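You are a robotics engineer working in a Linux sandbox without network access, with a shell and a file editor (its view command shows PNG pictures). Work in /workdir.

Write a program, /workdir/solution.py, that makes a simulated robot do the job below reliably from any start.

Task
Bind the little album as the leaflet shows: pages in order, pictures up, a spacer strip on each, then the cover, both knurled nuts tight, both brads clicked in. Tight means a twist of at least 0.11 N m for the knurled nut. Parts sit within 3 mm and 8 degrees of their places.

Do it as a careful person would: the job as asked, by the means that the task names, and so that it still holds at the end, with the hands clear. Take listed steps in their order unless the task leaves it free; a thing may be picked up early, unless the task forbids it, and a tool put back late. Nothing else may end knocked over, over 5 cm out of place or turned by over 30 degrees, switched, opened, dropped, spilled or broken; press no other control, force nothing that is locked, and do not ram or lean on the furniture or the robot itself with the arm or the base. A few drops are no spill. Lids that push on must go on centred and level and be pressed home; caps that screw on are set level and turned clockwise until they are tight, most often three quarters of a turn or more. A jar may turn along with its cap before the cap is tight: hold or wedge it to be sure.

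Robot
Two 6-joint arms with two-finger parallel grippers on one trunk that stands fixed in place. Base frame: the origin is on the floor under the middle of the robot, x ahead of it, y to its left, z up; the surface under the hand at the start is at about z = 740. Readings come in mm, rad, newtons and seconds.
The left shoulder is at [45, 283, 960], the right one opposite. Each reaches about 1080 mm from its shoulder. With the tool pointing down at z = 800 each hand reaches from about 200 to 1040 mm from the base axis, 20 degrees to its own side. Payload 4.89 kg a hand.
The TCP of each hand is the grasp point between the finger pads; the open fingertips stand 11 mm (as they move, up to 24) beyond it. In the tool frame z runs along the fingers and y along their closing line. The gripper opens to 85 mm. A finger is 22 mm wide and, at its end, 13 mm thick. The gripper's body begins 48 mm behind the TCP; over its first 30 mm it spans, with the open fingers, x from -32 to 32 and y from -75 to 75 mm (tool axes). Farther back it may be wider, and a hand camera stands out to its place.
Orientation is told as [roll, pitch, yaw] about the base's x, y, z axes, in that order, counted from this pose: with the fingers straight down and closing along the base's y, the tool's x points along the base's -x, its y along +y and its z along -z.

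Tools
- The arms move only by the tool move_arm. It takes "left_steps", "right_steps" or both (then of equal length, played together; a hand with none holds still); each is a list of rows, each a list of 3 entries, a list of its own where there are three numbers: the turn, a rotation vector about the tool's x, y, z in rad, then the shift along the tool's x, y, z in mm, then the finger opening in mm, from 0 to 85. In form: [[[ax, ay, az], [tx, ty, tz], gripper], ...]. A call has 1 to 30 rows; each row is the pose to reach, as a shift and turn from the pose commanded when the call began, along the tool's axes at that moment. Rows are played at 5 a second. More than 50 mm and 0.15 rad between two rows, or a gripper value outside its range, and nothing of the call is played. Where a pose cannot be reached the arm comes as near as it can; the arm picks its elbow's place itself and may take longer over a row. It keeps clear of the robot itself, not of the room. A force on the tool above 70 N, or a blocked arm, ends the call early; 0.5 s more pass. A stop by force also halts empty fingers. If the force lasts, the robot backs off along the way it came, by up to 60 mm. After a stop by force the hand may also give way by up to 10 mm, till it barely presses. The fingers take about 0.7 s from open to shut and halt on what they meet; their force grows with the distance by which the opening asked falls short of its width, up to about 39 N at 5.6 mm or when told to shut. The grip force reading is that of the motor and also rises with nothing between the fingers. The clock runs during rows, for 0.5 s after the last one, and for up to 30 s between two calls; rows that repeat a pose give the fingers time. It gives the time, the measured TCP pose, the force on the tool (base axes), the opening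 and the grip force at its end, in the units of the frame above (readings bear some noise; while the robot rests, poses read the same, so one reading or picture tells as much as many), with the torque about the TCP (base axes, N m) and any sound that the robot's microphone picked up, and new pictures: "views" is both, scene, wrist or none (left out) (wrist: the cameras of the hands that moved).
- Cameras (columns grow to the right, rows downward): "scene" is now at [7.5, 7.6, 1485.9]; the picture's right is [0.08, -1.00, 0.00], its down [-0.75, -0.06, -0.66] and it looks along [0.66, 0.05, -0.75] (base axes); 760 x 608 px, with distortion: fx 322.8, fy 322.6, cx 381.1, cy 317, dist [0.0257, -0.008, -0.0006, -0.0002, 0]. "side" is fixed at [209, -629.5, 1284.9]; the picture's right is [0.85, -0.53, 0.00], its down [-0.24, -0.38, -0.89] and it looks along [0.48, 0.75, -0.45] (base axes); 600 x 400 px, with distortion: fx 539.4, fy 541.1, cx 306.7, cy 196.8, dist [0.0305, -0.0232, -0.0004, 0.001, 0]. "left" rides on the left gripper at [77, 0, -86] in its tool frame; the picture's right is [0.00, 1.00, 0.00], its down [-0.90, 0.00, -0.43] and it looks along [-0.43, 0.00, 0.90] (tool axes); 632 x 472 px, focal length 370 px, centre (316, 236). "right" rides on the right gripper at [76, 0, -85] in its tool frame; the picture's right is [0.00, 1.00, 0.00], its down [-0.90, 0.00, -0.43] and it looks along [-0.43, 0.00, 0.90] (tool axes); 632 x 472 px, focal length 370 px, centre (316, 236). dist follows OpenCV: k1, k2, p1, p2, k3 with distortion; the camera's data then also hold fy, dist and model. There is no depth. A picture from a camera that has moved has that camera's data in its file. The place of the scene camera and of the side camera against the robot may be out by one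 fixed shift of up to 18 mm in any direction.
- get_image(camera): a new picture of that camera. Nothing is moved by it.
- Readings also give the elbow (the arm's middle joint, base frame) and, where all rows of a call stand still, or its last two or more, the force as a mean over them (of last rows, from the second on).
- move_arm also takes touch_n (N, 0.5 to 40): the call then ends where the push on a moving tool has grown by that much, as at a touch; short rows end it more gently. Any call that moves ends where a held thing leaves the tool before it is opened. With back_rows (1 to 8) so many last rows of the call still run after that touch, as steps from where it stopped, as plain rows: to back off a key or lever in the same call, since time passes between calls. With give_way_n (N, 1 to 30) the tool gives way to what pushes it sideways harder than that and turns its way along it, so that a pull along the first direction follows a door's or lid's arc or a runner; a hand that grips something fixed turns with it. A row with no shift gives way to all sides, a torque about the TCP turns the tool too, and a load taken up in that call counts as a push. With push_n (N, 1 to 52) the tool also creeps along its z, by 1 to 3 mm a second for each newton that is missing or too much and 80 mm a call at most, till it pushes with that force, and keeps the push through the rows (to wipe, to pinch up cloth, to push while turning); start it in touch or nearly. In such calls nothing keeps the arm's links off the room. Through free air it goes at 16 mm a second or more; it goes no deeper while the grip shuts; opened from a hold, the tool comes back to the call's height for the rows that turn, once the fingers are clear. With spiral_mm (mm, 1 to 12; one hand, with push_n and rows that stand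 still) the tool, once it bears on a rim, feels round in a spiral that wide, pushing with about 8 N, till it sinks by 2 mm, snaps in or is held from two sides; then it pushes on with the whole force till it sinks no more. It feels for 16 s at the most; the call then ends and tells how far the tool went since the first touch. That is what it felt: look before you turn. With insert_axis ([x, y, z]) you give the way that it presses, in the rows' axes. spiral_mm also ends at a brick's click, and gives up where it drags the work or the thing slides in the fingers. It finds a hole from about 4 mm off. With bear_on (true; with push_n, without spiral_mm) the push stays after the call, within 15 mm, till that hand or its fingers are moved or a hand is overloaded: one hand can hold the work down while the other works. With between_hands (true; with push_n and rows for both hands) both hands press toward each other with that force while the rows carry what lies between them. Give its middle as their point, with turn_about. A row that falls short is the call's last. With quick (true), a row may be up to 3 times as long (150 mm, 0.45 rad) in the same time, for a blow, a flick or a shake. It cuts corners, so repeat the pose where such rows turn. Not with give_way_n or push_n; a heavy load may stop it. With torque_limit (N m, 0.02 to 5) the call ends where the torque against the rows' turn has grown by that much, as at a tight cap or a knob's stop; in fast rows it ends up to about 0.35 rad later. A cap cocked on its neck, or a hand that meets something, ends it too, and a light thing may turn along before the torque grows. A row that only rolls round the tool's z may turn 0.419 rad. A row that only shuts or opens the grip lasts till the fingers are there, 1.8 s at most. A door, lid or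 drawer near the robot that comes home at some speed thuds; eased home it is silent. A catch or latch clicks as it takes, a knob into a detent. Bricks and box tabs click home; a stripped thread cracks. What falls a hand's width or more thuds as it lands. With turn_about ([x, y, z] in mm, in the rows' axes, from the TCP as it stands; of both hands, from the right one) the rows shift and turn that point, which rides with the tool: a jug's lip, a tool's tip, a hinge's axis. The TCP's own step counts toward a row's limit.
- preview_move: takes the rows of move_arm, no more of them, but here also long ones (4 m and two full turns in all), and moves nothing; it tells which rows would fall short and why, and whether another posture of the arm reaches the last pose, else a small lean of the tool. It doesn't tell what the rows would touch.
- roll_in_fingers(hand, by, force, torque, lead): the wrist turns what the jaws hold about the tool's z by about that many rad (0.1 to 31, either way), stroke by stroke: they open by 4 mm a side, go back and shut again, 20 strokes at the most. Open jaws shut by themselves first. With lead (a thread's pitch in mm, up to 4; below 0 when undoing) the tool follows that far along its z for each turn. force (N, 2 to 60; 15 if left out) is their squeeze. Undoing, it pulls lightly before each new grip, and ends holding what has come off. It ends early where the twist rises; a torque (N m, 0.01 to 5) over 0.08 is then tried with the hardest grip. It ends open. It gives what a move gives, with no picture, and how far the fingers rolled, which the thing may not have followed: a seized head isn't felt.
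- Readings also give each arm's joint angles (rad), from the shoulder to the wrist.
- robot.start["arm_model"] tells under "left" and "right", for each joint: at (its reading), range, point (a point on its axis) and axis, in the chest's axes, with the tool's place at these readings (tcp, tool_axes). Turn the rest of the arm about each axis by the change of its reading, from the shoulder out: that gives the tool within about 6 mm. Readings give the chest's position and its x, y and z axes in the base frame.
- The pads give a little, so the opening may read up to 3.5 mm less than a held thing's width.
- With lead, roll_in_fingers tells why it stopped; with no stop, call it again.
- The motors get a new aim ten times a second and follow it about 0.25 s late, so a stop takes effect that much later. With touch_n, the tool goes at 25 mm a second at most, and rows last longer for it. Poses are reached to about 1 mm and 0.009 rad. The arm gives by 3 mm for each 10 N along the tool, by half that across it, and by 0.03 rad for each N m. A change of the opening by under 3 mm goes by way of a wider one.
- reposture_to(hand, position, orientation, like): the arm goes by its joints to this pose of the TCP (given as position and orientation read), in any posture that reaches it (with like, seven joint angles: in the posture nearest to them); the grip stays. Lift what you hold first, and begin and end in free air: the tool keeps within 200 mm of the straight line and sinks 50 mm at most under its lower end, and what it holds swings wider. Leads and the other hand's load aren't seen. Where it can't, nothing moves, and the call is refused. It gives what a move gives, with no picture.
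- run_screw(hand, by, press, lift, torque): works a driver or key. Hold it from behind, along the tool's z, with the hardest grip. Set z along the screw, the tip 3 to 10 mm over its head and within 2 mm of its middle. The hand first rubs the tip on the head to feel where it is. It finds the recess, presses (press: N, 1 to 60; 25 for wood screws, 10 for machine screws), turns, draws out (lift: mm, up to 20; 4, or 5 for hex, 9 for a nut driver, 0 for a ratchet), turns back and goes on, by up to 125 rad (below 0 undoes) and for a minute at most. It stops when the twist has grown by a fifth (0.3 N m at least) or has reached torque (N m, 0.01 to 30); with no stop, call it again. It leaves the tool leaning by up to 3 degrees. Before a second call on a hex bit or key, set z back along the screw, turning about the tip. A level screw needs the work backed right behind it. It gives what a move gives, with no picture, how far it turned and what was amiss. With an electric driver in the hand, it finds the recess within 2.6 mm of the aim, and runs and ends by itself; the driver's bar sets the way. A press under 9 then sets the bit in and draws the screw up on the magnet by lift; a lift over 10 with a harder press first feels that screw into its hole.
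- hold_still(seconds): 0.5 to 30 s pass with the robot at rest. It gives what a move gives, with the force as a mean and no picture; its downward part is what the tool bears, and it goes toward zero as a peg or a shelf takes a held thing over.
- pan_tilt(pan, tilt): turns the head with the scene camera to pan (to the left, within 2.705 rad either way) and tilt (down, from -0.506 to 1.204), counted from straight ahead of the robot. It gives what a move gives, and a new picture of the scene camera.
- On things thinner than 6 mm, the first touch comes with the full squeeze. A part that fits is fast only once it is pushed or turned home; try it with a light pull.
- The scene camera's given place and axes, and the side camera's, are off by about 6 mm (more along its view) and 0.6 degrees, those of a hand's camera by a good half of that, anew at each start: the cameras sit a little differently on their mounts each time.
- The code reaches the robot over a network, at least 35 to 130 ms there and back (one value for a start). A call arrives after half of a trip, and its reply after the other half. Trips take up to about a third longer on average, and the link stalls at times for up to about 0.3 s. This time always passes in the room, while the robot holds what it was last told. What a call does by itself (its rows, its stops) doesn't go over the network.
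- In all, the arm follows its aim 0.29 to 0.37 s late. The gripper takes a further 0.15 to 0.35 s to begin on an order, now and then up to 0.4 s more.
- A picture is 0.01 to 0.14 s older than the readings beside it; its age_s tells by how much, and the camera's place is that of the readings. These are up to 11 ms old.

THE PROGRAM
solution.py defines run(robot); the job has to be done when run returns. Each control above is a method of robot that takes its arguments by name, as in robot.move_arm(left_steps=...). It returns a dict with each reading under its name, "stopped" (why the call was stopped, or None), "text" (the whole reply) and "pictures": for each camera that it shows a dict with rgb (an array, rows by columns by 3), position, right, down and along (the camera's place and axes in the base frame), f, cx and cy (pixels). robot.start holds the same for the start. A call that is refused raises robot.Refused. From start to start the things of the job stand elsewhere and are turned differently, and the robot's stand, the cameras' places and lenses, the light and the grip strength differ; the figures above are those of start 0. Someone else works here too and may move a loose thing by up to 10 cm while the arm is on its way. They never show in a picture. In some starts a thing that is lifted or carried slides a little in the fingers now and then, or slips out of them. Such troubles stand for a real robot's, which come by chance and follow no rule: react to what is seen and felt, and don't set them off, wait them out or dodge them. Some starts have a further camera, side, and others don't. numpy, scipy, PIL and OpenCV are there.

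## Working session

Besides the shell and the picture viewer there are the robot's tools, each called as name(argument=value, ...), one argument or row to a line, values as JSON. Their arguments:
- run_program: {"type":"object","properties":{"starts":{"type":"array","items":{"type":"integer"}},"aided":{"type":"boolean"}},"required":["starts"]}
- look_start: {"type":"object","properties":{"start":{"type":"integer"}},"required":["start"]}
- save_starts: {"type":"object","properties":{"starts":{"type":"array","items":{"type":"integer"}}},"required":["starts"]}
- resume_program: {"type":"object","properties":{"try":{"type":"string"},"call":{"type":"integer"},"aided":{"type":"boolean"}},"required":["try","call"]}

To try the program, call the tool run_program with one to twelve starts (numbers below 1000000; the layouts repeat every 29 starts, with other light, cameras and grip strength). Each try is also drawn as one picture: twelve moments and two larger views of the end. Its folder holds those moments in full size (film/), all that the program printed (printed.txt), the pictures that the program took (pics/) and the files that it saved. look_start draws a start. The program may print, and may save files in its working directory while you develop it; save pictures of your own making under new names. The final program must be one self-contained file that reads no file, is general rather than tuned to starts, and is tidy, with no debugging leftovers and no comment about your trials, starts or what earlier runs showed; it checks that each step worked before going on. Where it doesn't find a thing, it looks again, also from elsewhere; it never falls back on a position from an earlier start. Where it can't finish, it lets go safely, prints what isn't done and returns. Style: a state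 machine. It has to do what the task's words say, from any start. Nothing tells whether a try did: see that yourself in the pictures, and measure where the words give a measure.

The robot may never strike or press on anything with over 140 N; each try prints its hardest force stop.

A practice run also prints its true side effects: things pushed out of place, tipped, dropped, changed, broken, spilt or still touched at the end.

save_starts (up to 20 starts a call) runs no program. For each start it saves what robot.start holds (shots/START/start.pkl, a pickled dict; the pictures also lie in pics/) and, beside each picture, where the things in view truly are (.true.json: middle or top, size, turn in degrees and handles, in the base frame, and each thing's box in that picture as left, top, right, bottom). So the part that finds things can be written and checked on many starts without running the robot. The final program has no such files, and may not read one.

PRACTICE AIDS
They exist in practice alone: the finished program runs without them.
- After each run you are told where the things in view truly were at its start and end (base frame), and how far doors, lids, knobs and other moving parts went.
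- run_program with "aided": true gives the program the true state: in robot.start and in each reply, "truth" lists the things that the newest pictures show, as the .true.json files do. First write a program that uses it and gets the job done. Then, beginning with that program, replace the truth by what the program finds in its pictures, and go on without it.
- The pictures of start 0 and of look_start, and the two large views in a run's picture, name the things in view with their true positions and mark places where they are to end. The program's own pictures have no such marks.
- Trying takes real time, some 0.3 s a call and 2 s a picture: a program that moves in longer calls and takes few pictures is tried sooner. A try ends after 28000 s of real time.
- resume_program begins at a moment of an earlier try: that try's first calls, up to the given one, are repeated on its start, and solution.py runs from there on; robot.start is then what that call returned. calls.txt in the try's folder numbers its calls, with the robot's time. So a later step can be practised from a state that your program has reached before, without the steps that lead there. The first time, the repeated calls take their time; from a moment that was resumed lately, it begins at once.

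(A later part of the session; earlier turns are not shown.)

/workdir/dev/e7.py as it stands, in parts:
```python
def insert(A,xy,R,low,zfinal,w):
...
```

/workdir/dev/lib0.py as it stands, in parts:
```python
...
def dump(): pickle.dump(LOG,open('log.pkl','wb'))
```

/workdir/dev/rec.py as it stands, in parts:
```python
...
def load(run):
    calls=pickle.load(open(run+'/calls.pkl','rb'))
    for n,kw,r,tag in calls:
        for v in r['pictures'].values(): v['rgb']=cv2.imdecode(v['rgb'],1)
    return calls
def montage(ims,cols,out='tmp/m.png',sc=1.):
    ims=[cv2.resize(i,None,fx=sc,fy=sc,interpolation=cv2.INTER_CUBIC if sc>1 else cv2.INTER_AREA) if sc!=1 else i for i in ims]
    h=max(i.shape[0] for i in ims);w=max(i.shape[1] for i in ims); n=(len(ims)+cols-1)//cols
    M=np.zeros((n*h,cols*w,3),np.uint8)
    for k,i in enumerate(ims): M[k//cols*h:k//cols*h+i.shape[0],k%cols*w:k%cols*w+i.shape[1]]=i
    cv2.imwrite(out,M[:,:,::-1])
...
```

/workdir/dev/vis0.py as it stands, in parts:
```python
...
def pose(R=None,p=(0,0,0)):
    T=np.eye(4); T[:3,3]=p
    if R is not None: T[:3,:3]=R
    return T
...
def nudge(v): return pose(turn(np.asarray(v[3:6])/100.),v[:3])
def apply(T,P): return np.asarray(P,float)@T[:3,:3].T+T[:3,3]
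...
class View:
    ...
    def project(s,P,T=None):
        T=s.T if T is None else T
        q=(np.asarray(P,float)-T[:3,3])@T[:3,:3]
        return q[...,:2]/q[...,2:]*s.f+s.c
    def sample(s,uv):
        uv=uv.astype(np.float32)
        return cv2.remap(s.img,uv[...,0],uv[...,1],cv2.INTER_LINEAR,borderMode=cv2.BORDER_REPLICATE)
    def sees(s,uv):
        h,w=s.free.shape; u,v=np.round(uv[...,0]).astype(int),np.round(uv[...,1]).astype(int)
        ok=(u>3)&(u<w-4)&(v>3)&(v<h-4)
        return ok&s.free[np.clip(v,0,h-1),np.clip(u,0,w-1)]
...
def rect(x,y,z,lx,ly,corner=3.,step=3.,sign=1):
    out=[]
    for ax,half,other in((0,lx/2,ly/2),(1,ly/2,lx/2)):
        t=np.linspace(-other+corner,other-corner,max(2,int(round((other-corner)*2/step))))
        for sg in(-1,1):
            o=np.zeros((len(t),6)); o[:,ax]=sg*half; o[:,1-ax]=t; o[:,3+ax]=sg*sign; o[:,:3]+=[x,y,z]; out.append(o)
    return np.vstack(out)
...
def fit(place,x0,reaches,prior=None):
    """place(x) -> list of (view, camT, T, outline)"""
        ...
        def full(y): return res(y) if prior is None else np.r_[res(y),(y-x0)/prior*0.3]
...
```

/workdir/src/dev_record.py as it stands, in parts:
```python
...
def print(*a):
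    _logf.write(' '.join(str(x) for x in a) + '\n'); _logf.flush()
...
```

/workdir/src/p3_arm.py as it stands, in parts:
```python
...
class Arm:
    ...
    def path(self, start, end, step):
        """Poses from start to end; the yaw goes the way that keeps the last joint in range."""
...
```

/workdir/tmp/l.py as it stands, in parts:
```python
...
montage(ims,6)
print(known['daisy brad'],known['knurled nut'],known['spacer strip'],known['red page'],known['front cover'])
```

```bash
cd /workdir; cat > tmp/cal0.py <<'EOF'
import sys,glob,pickle,time
sys.path.insert(0,'dev')
from rec import *
from vis0 import *
np.set_printoptions(suppress=True,linewidth=200,precision=2)
out={}
PEGS=[(x,y) for y in(-106,-198) for x in(-150,-92,-34,24,82)]
for run in sorted(glob.glob('runs/01[34]_*'))[:6]:
    C=load(run); known={}
    for n,kw,r,tag in C:
        for t in r.get('truth') or []: known[t['name']]=t
    B=np.array(known['purple page']['centre'])+[32,-152,-12.]
    side='right'
    V=[View(r['pictures'][side]) for n,kw,r,tag in C if tag in('cal','survey') and side in r['pictures']]
    for v in V: v.free[270:,90:540]=False
    def place(x):
        M=nudge(x[:6]); J=pose(None,B)@nudge(x[6:12]); d=x[12:]
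        a=rect(0,0,5,77.5,131.5,3); a[:,:3]+=a[:,3:]*[d[0]/2,d[1]/2,0]
        b=rect(0,0,5,57.7,111.7,4,sign=-1); b[:,:3]-=b[:,3:]*[d[2]/2,d[3]/2,0]
        pg=[]
        for px,py in PEGS:
            c=rect(px+d[4]+d[5]*(px+34)/58,py+(d[6] if py>-150 else d[7]),9+d[8],18,8,2); c[:,:3]+=c[:,3:]*[d[9]/2,d[10]/2,0]; pg.append(c)
        c=rect(-80+d[11],-286+d[12],12,24,82,3); c[:,:3]+=c[:,3:]*[d[13]/2,d[14]/2,0]
        o=np.vstack([a,b]+pg+[c])
        return [(v,v.given@M,J,o) for v in V]
    t=time.time()
    x,r,found=fit(place,np.zeros(27),(12,8,5,3,2,2),prior=np.full(27,10.))
    print(run[9:],'mount',x[:6],'jig',x[6:12],'\n   dims',x[12:],'n',len(r),'mad %.2f'%np.median(abs(r)),'%.1fs'%(time.time()-t))
L=pickle.load(open('runs/011_start23/log.pkl','rb'))
V=[View(L[i]['pic']) for i in (24,12,3,15,36,35)]
for v in V: v.free[270:,90:540]=False
B=np.array([683,5,749.])
pg=np.vstack([rect(px,py,9,18,8,2) for px,py in PEGS]+[rect(0,0,5,77.5,131.5,3)[:43]])
x,r,f=fit(lambda x:[(v,v.given@nudge(x[:6]),pose(None,B)@nudge(x[6:]),pg) for v in V],np.zeros(12),(14,8,5,3,2),prior=np.r_[5,5,5,1,1,1,1,1,.5,.1,.1,.3]); print(x,np.median(abs(r)))
ims=[]
for v in V[:2]:
    X,Y=np.meshgrid(np.arange(-180,130,.5),np.arange(80,300,.5))
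    uv=v.project(apply(pose(None,B)@nudge(x[6:]),np.stack([X,Y,0*X+9],-1)),v.given@nudge(x[:6])).astype(np.float32)
    im=cv2.remap(v.rgb,uv[...,0],uv[...,1],cv2.INTER_LINEAR)
    for px,py in((-32,152),(71,152),(-135,152)): cv2.rectangle(im,(2*(px-28+180),2*(py-55-80)),(2*(px+28+180),2*(py+55-80)),(255,0,0),1)
    ims.append(im)
montage(ims,2,sc=1.5)
EOF
python tmp/cal0.py
```

```text
start1 mount [ 2.78 -0.33 -0.71 -0.44  0.18  0.2 ] jig [ 0.45  0.83  0.18  0.12 -0.12  0.05] 
   dims [-0.24 -0.24  0.2   0.22  0.01 -0.09  0.06  0.05  0.63 -0.48 -0.27  0.18  0.03  0.04 -1.92] n 2105 mad 0.19 1.4s
start15 mount [-0.2  -2.02  1.28 -0.74 -0.46  0.2 ] jig [-1.24 -0.34 -0.23 -0.23  0.14 -0.02] 
   dims [ 0.21  0.22  0.19  0.27 -0.18  0.11 -0.11 -0.19  0.29 -0.08 -0.03 -0.22 -0.21  0.17 -1.81] n 2097 mad 0.12 1.9s
start18 mount [-1.77  1.31 -7.86  0.1   0.11 -0.43] jig [-0.18 -0.27 -0.1  -0.34 -0.11  0.01] 
   dims [ 0.09  0.18  0.44  0.58 -0.16  0.07 -0.19 -0.15  0.44 -0.4  -0.3  -0.01 -0.25 -0.13 -2.09] n 2192 mad 0.12 1.6s
start4 mount [ 2.64 -2.34 -6.6  -0.44 -0.44  0.07] jig [ 0.3   0.64  0.33 -0.08 -0.17  0.04] 
   dims [-0.08 -0.07  0.21  0.22 -0.07 -0.03  0.04  0.06  0.23 -0.33 -0.23  0.06 -0.04  0.15 -1.85] n 2192 mad 0.14 1.6s
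start37 mount [ 0.24 -0.92 -0.16  0.32 -0.52  0.11] jig [-0.47 -0.51  0.15 -0.1  -0.21  0.01] 
   dims [-0.11 -0.1   0.11  0.12 -0.11 -0.02 -0.01  0.05  0.48 -0.36 -0.2  -0.    0.05  0.1  -1.99] n 2146 mad 0.16 1.8s
start38 mount [ 2.42 -0.19  3.28  0.17  0.02  0.58] jig [-0.84 -1.09  0.95 -0.18 -0.12 -0.06] 
   dims [-0.05 -0.13  0.1   0.04 -0.08 -0.01  0.06  0.13  0.41 -0.22 -0.13  0.16  0.13  0.19 -1.98] n 2111 mad 0.14 1.6s
[-9.7  -6.84  5.13 -0.78  4.35  1.42 -0.07  1.26  0.06  2.58  0.05  0.18] 0.13366445363793641
```

View /workdir/tmp/m.png

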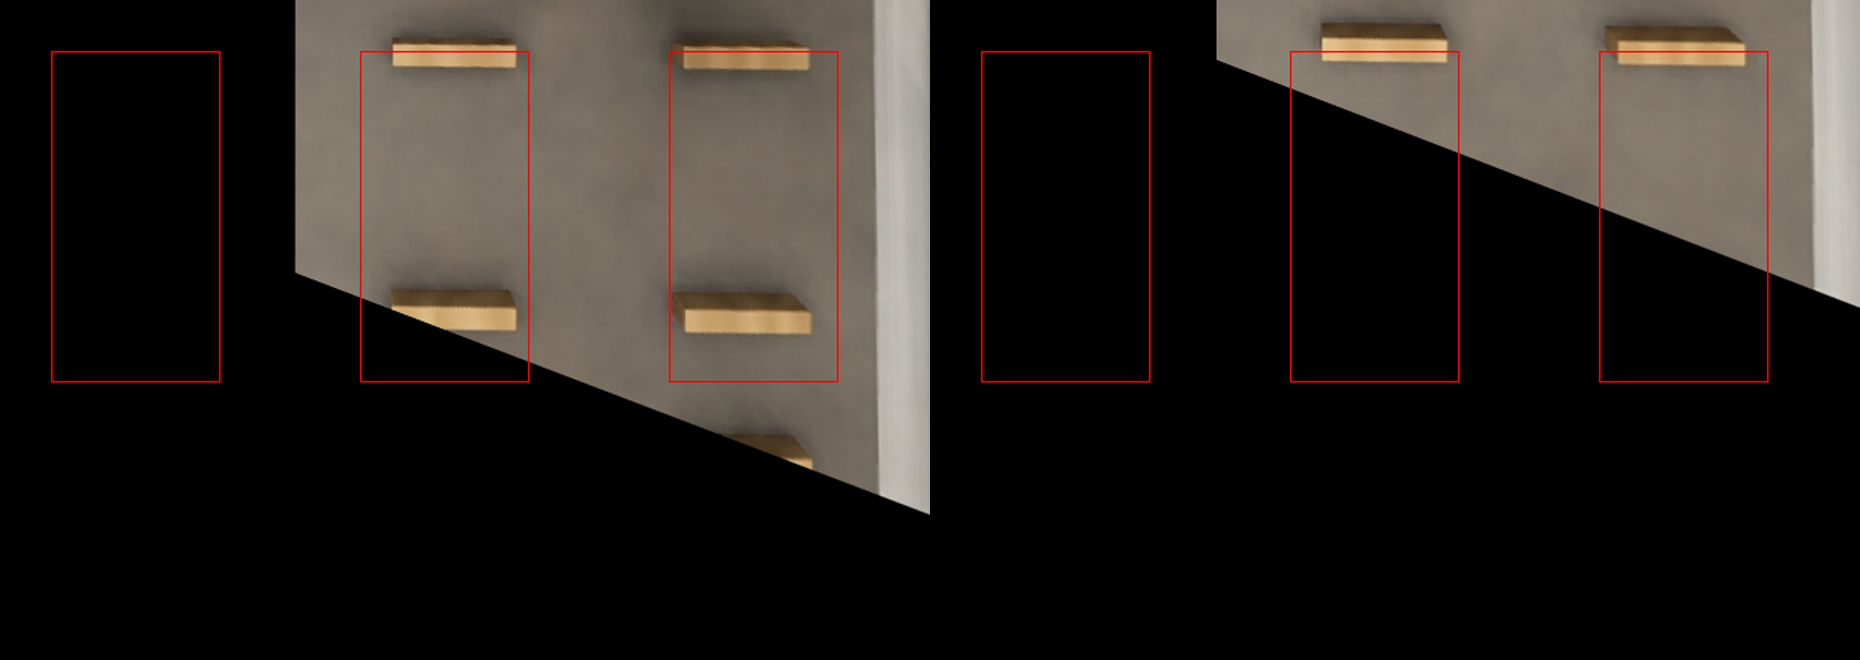

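```bash
cd /workdir; cat > tmp/cal1.py <<'EOF'
import sys,glob,pickle,time
sys.path.insert(0,'dev')
from rec import *
from vis0 import *
np.set_printoptions(suppress=True,linewidth=200,precision=2)
PEGS=[(x,y) for y in(-106,-198) for x in(-150,-92,-34,24,82)]
o=np.vstack([rect(0,0,4.7,77.5,131.5,3),rect(0,0,4.7,57.9,111.9,4,sign=-1)]+[rect(px,py,9,17.8,7.8,2) for px,py in PEGS]+[rect(-80,-286,12,24,80,3)])
R0=np.diag([-1.,1,-1]); cal={}
for run in sorted(glob.glob('runs/01[34]_*')):
    C=load(run); known={}
    for n,kw,r,tag in C:
        for t in r.get('truth') or []: known[t['name']]=t
    B=np.array(known['purple page']['centre'])+[32,-152,-12.]
    for side in('right','left'):
        rs=[r for n,kw,r,tag in C if tag in('cal','survey') and side in r['pictures']]
        V=[View(r['pictures'][side]) for r in rs]
        Rt=[Rotation.from_euler('xyz',r[side+'_orientation']).as_matrix()@R0 for r in rs]
        rel=np.array([Rotation.from_matrix(R.T@v.given[:3,:3]).as_rotvec() for R,v in zip(Rt,V)])
        lens=np.array([R.T@(v.given[:3,3]-r[side+'_position']) for R,v,r in zip(Rt,V,rs)])
        for v in V: v.free[270:,90:540]=False
        s=f'{run[9:]} {side[0]} relstd {rel.std(0)*100} lensstd {lens.std(0)}'
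        for mode in(0,1,2):
            def place(x):
                for v in V: v.f=370+x[12]*(mode==2)
                return [(v,v.given@nudge(x[:6]),pose(None,B)@nudge(x[6:12]*[1,1,1,mode==1,mode==1,1]),o) for v in V]
            x,r,found=fit(place,np.zeros(13) if mode==0 else x,(12,8,5,3,2,2) if mode==0 else (2,2),prior=np.full(13,10.))
            if mode==0: cal[run,side]=(x.copy(),B)
            s+=f'\n     {mode} {x[:6]} {x[6:]} mad {np.median(abs(r)):.3f}'
        if len(cal)<=6: print(s)
pickle.dump(cal,open('tmp/cal.pkl','wb'))
EOF
python tmp/cal1.py
```

```text
start1 r relstd [0.12 0.09 0.06] lensstd [0.46 0.42 0.15]
     0 [ 2.95 -0.42 -0.93 -0.5   0.11  0.17] [ 0.45  0.8   0.54 -0.    0.    0.06  0.  ] mad 0.205
     1 [ 2.94 -0.44 -0.94 -0.51  0.12  0.16] [ 0.45  0.81  0.52 -0.07  0.03  0.05  0.  ] mad 0.209
     2 [ 2.92 -0.42 -1.11 -0.49  0.13  0.17] [ 0.45  0.8   0.49 -0.07  0.03  0.06  0.37] mad 0.211
start1 l relstd [0.1  0.07 0.06] lensstd [0.49 0.46 0.17]
     0 [-0.34  2.66  3.95  0.02  0.23  0.29] [0.14 1.26 1.09 0.   0.   0.12 0.  ] mad 0.194
     1 [ 0.58  2.8   5.17  0.24 -0.15 -0.02] [ 0.32  0.84  0.03 -0.48  0.34  0.15  0.  ] mad 0.213
     2 [-0.79  2.3   7.18 -0.08  0.47  0.2 ] [ 0.29  0.99  0.45 -0.48  0.34  0.21 -4.86] mad 0.237
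start15 r relstd [0.08 0.08 0.06] lensstd [0.4  0.46 0.17]
     0 [-0.38 -2.09  1.65 -0.73 -0.38  0.22] [-1.24 -0.35  0.02  0.    0.   -0.05  0.  ] mad 0.149
     1 [-0.38 -2.11  1.61 -0.74 -0.38  0.22] [-1.24 -0.34  0.01 -0.07  0.04 -0.07  0.  ] mad 0.150
     2 [-0.42 -2.09  1.36 -0.72 -0.37  0.22] [-1.23 -0.35 -0.04 -0.07  0.04 -0.05  0.55] mad 0.150
start15 l relstd [0.09 0.06 0.04] lensstd [0.29 0.41 0.17]
     0 [-3.43 -3.14 -2.05 -0.08  0.3   0.2 ] [-1.04 -0.44  0.44  0.    0.    0.08  0.  ] mad 0.169
     1 [-3.36 -3.18 -2.09 -0.1   0.27  0.2 ] [-1.03 -0.44  0.42 -0.14 -0.11  0.08  0.  ] mad 0.169
     2 [-3.55 -3.21 -1.63 -0.11  0.36  0.2 ] [-1.05 -0.43  0.51 -0.14 -0.11  0.09 -0.89] mad 0.177
start18 r relstd [0.09 0.1  0.07] lensstd [0.23 0.32 0.08]
     0 [-1.98  1.24 -7.41  0.11  0.2  -0.4 ] [-0.18 -0.28  0.27  0.    0.    0.02  0.  ] mad 0.170
     1 [-1.96  1.22 -7.49  0.1   0.19 -0.4 ] [-0.18 -0.27  0.24 -0.16 -0.14  0.01  0.  ] mad 0.170
     2 [-1.98  1.24 -7.39  0.11  0.2  -0.39] [-0.18 -0.28  0.27 -0.16 -0.14  0.02 -0.03] mad 0.170
start18 l relstd [0.08 0.06 0.04] lensstd [0.22 0.22 0.13]
     0 [-3.42 -1.15  0.09  0.39  0.22  0.34] [-0.11 -0.17 -0.05  0.    0.   -0.    0.  ] mad 0.151
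     1 [-3.43 -1.16  0.09  0.39  0.22  0.34] [-0.11 -0.17 -0.07 -0.01 -0.07 -0.    0.  ] mad 0.153
     2 [-3.43 -1.15  0.16  0.4   0.23  0.33] [-0.11 -0.17 -0.07 -0.01 -0.07  0.   -0.1 ] mad 0.152
```

```bash
cd /workdir; cat > tmp/col.py <<'EOF'
import sys,glob,pickle,time
sys.path.insert(0,'dev')
from rec import *
from vis0 import *
np.set_printoptions(suppress=True,linewidth=200,precision=2)
cal=pickle.load(open('tmp/cal.pkl','rb')); rng=np.random.default_rng(0)
PEGS=[(x,y) for y in(-106,-198) for x in(-150,-92,-34,24,82)]
S={}; felts=[]
def grid(x0,x1,y0,y1,z,n=60): return np.c_[rng.uniform(x0,x1,n),rng.uniform(y0,y1,n),np.full(n,z)]
for run in sorted(glob.glob('runs/01[34]_*')):
    C=load(run)
    for n,kw,r,tag in C[1:]:
        for side,p in r['pictures'].items():
            x,B=cal[run,side]; v=View(p,nudge(x[:6])); v.free[270:,90:540]=False; J=pose(None,B)@nudge(x[6:12]*[1,1,1,0,0,1])
            def px(P):
                uv=v.project(P); ok=v.sees(uv)
                return np.log(v.sample(uv[ok][None])[0]+4) if ok.any() else np.zeros((0,3))
            f=px(apply(J,grid(-200,120,-355,355,0,3000)))
            if len(f)<100: continue
            fe=np.c_[f[:,0]-f[:,1],f[:,1]-f[:,2],f[:,1]]; ref=np.median(fe,0); felts.append((run[9:],side,*ref))
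            def add(k,P):
                f=px(P); S.setdefault(k,[]).append(np.c_[f[:,0]-f[:,1],f[:,1]-f[:,2],f[:,1]]-ref)
            add('felt',apply(J,grid(-60,120,-355,90,0,100)))
            add('table',apply(J,np.vstack([grid(-200,200,-500,-440,-9),grid(130,143,-350,350,-9,30)])))
            add('wood',apply(J,np.vstack([grid(-37,-31,-60,60,5,20)]+[grid(x-7,x+7,y-2,y+2,9,3) for x,y in PEGS])))
            add('back',apply(J,grid(-24,5,-50,50,5.5,30)))
            for t in r['truth']:
                T=pose(Rotation.from_euler('z',t['yaw'],degrees=True).as_matrix(),np.array(t['centre'])+x[6:9]); nm=t['name']
                if 'strip' in nm: add('strip' if t['tilt']<25 else 'rolled',apply(T,grid(-28,28,-4,4,2,20) if t['tilt']<25 else grid(-28,28,-1,1,0,40)))
                elif 'nut' in nm: a=rng.uniform(0,7,40); add('nut',apply(T,np.c_[7.5*np.cos(a),7.5*np.sin(a),rng.uniform(-5,6,40)]))
                elif 'brad' in nm and t['tilt']<50: a=rng.uniform(0,7,40); add('pink',apply(T,np.c_[6.5*np.cos(a),6.5*np.sin(a),rng.uniform(4,6,40)])); add('eye',apply(T,grid(-1,1,-1,1,7,10))) if t['tilt']==0 else 0
                elif 'page' in nm or nm=='front cover': add(nm.split()[0],apply(T,grid(-28,28,16,25,0,30)))
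for k in S:
    a=np.vstack(S[k]); print('%-7s'%k,len(a),*[np.percentile(a[:,i],[2,10,50,90,98]) for i in range(3)])
import collections
d=collections.defaultdict(list)
for f in felts: d[f[:2]].append(f[2:])
print(' | '.join(f'{np.mean(v,0)}±{np.std(v,0)}' for k,v in list(d.items())[:8]))
im=np.full((1000,1600,3),255,np.uint8)
col=dict(felt=(90,90,90),table=(190,190,190),wood=(255,170,90),back=(0,120,120),strip=(130,70,0),rolled=(0,0,0),nut=(255,0,0),pink=(255,100,200),eye=(0,255,0),red=(160,0,0),yellow=(220,220,0),blue=(0,0,255),green=(0,140,0),purple=(130,0,200),front=(0,200,200))
for k in S:
    a=np.vstack(S[k]); a=a[rng.permutation(len(a))[:2500]]
    for q in a: cv2.circle(im,(int(700+q[1]*600),int(600-q[0]*500)),1,col[k],-1)
for t in np.arange(-1,1.6,.2): cv2.putText(im,'%.1f'%t,(int(700+t*600),990),0,.5,(0,0,0)); cv2.putText(im,'%.1f'%t,(0,int(600-t*500)),0,.5,(0,0,0))
montage([im],1)
EOF
python tmp/col.py
```

```text
felt    14362 [-0.39 -0.3   0.    0.12  0.17] [-0.24 -0.2   0.    0.23  0.31] [-0.69 -0.36 -0.01  0.21  0.49]
table   4118 [-0.07 -0.06 -0.05 -0.04  0.14] [-0.09 -0.08 -0.06 -0.05  0.27] [-0.02  0.27  0.53  0.68  0.76]
wood    7826 [0.1  0.11 0.13 0.15 0.17] [0.19 0.21 0.25 0.29 0.31] [0.08 0.25 0.43 0.58 0.66]
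back    5958 [-0.43 -0.41 -0.37 -0.34 -0.31] [-0.26 -0.24 -0.23 -0.21 -0.21] [-0.71 -0.61 -0.36 -0.19 -0.11]
red     1112 [0.7  0.72 0.75 0.77 0.78] [-0.04 -0.03 -0.02 -0.01 -0.  ] [-0.49 -0.43 -0.3  -0.05 -0.02]
strip   9244 [0.12 0.12 0.14 0.16 0.16] [0.25 0.26 0.28 0.3  0.31] [-0.11  0.04  0.21  0.34  0.42]
yellow  1761 [0.08 0.1  0.12 0.13 0.14] [0.77 0.8  0.83 0.86 0.88] [0.24 0.34 0.45 0.6  0.68]
blue    2417 [-0.38 -0.37 -0.35 -0.33 -0.32] [-0.54 -0.54 -0.52 -0.5  -0.49] [-0.37 -0.14  0.    0.06  0.08]
green   721 [-0.42 -0.41 -0.4  -0.38 -0.38] [0.4  0.41 0.43 0.45 0.46] [-0.11 -0.09  0.38  0.52  0.54]
purple  3387 [0.23 0.24 0.26 0.27 0.28] [-0.6  -0.59 -0.57 -0.54 -0.53] [-0.59 -0.49 -0.12 -0.    0.03]
front   1499 [-0.43 -0.41 -0.38 -0.36 -0.34] [-0.25 -0.24 -0.22 -0.2  -0.2 ] [-0.55 -0.5  -0.37 -0.25 -0.19]
nut     9557 [-0.07  0.04  0.2   0.26  0.31] [0.21 0.53 0.73 0.83 1.09] [-0.74 -0.2   0.24  0.74  0.93]
pink    8984 [0.11 0.25 0.4  0.46 0.49] [-0.27 -0.25 -0.22 -0.14  0.38] [-0.3  -0.1   0.14  0.37  0.62]
eye     1924 [-0.02  0.06  0.12  0.14  0.18] [0.08 0.37 0.7  0.94 1.04] [0.01 0.25 0.44 0.61 0.8 ]
rolled  2054 [0.12 0.14 0.16 0.18 0.19] [0.27 0.28 0.3  0.33 0.35] [-0.35 -0.25  0.01  0.14  0.25]
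[0.07 0.08 4.81]±[0.   0.01 0.08] | [0.03 0.1  4.81]±[0.   0.01 0.17] | [0.08 0.11 4.62]±[0.   0.01 0.08] | [0.1  0.14 4.59]±[0.   0.   0.14] | [0.02 0.08 4.54]±[0.   0.   0.08] | [0.04 0.08 4.49]±[0.   0.01 0.13] | [0.12 0.15 4.72]±[0.   0.   0.09] | [0.03 0.07 4.61]±[0.   0.01 0.13]
```

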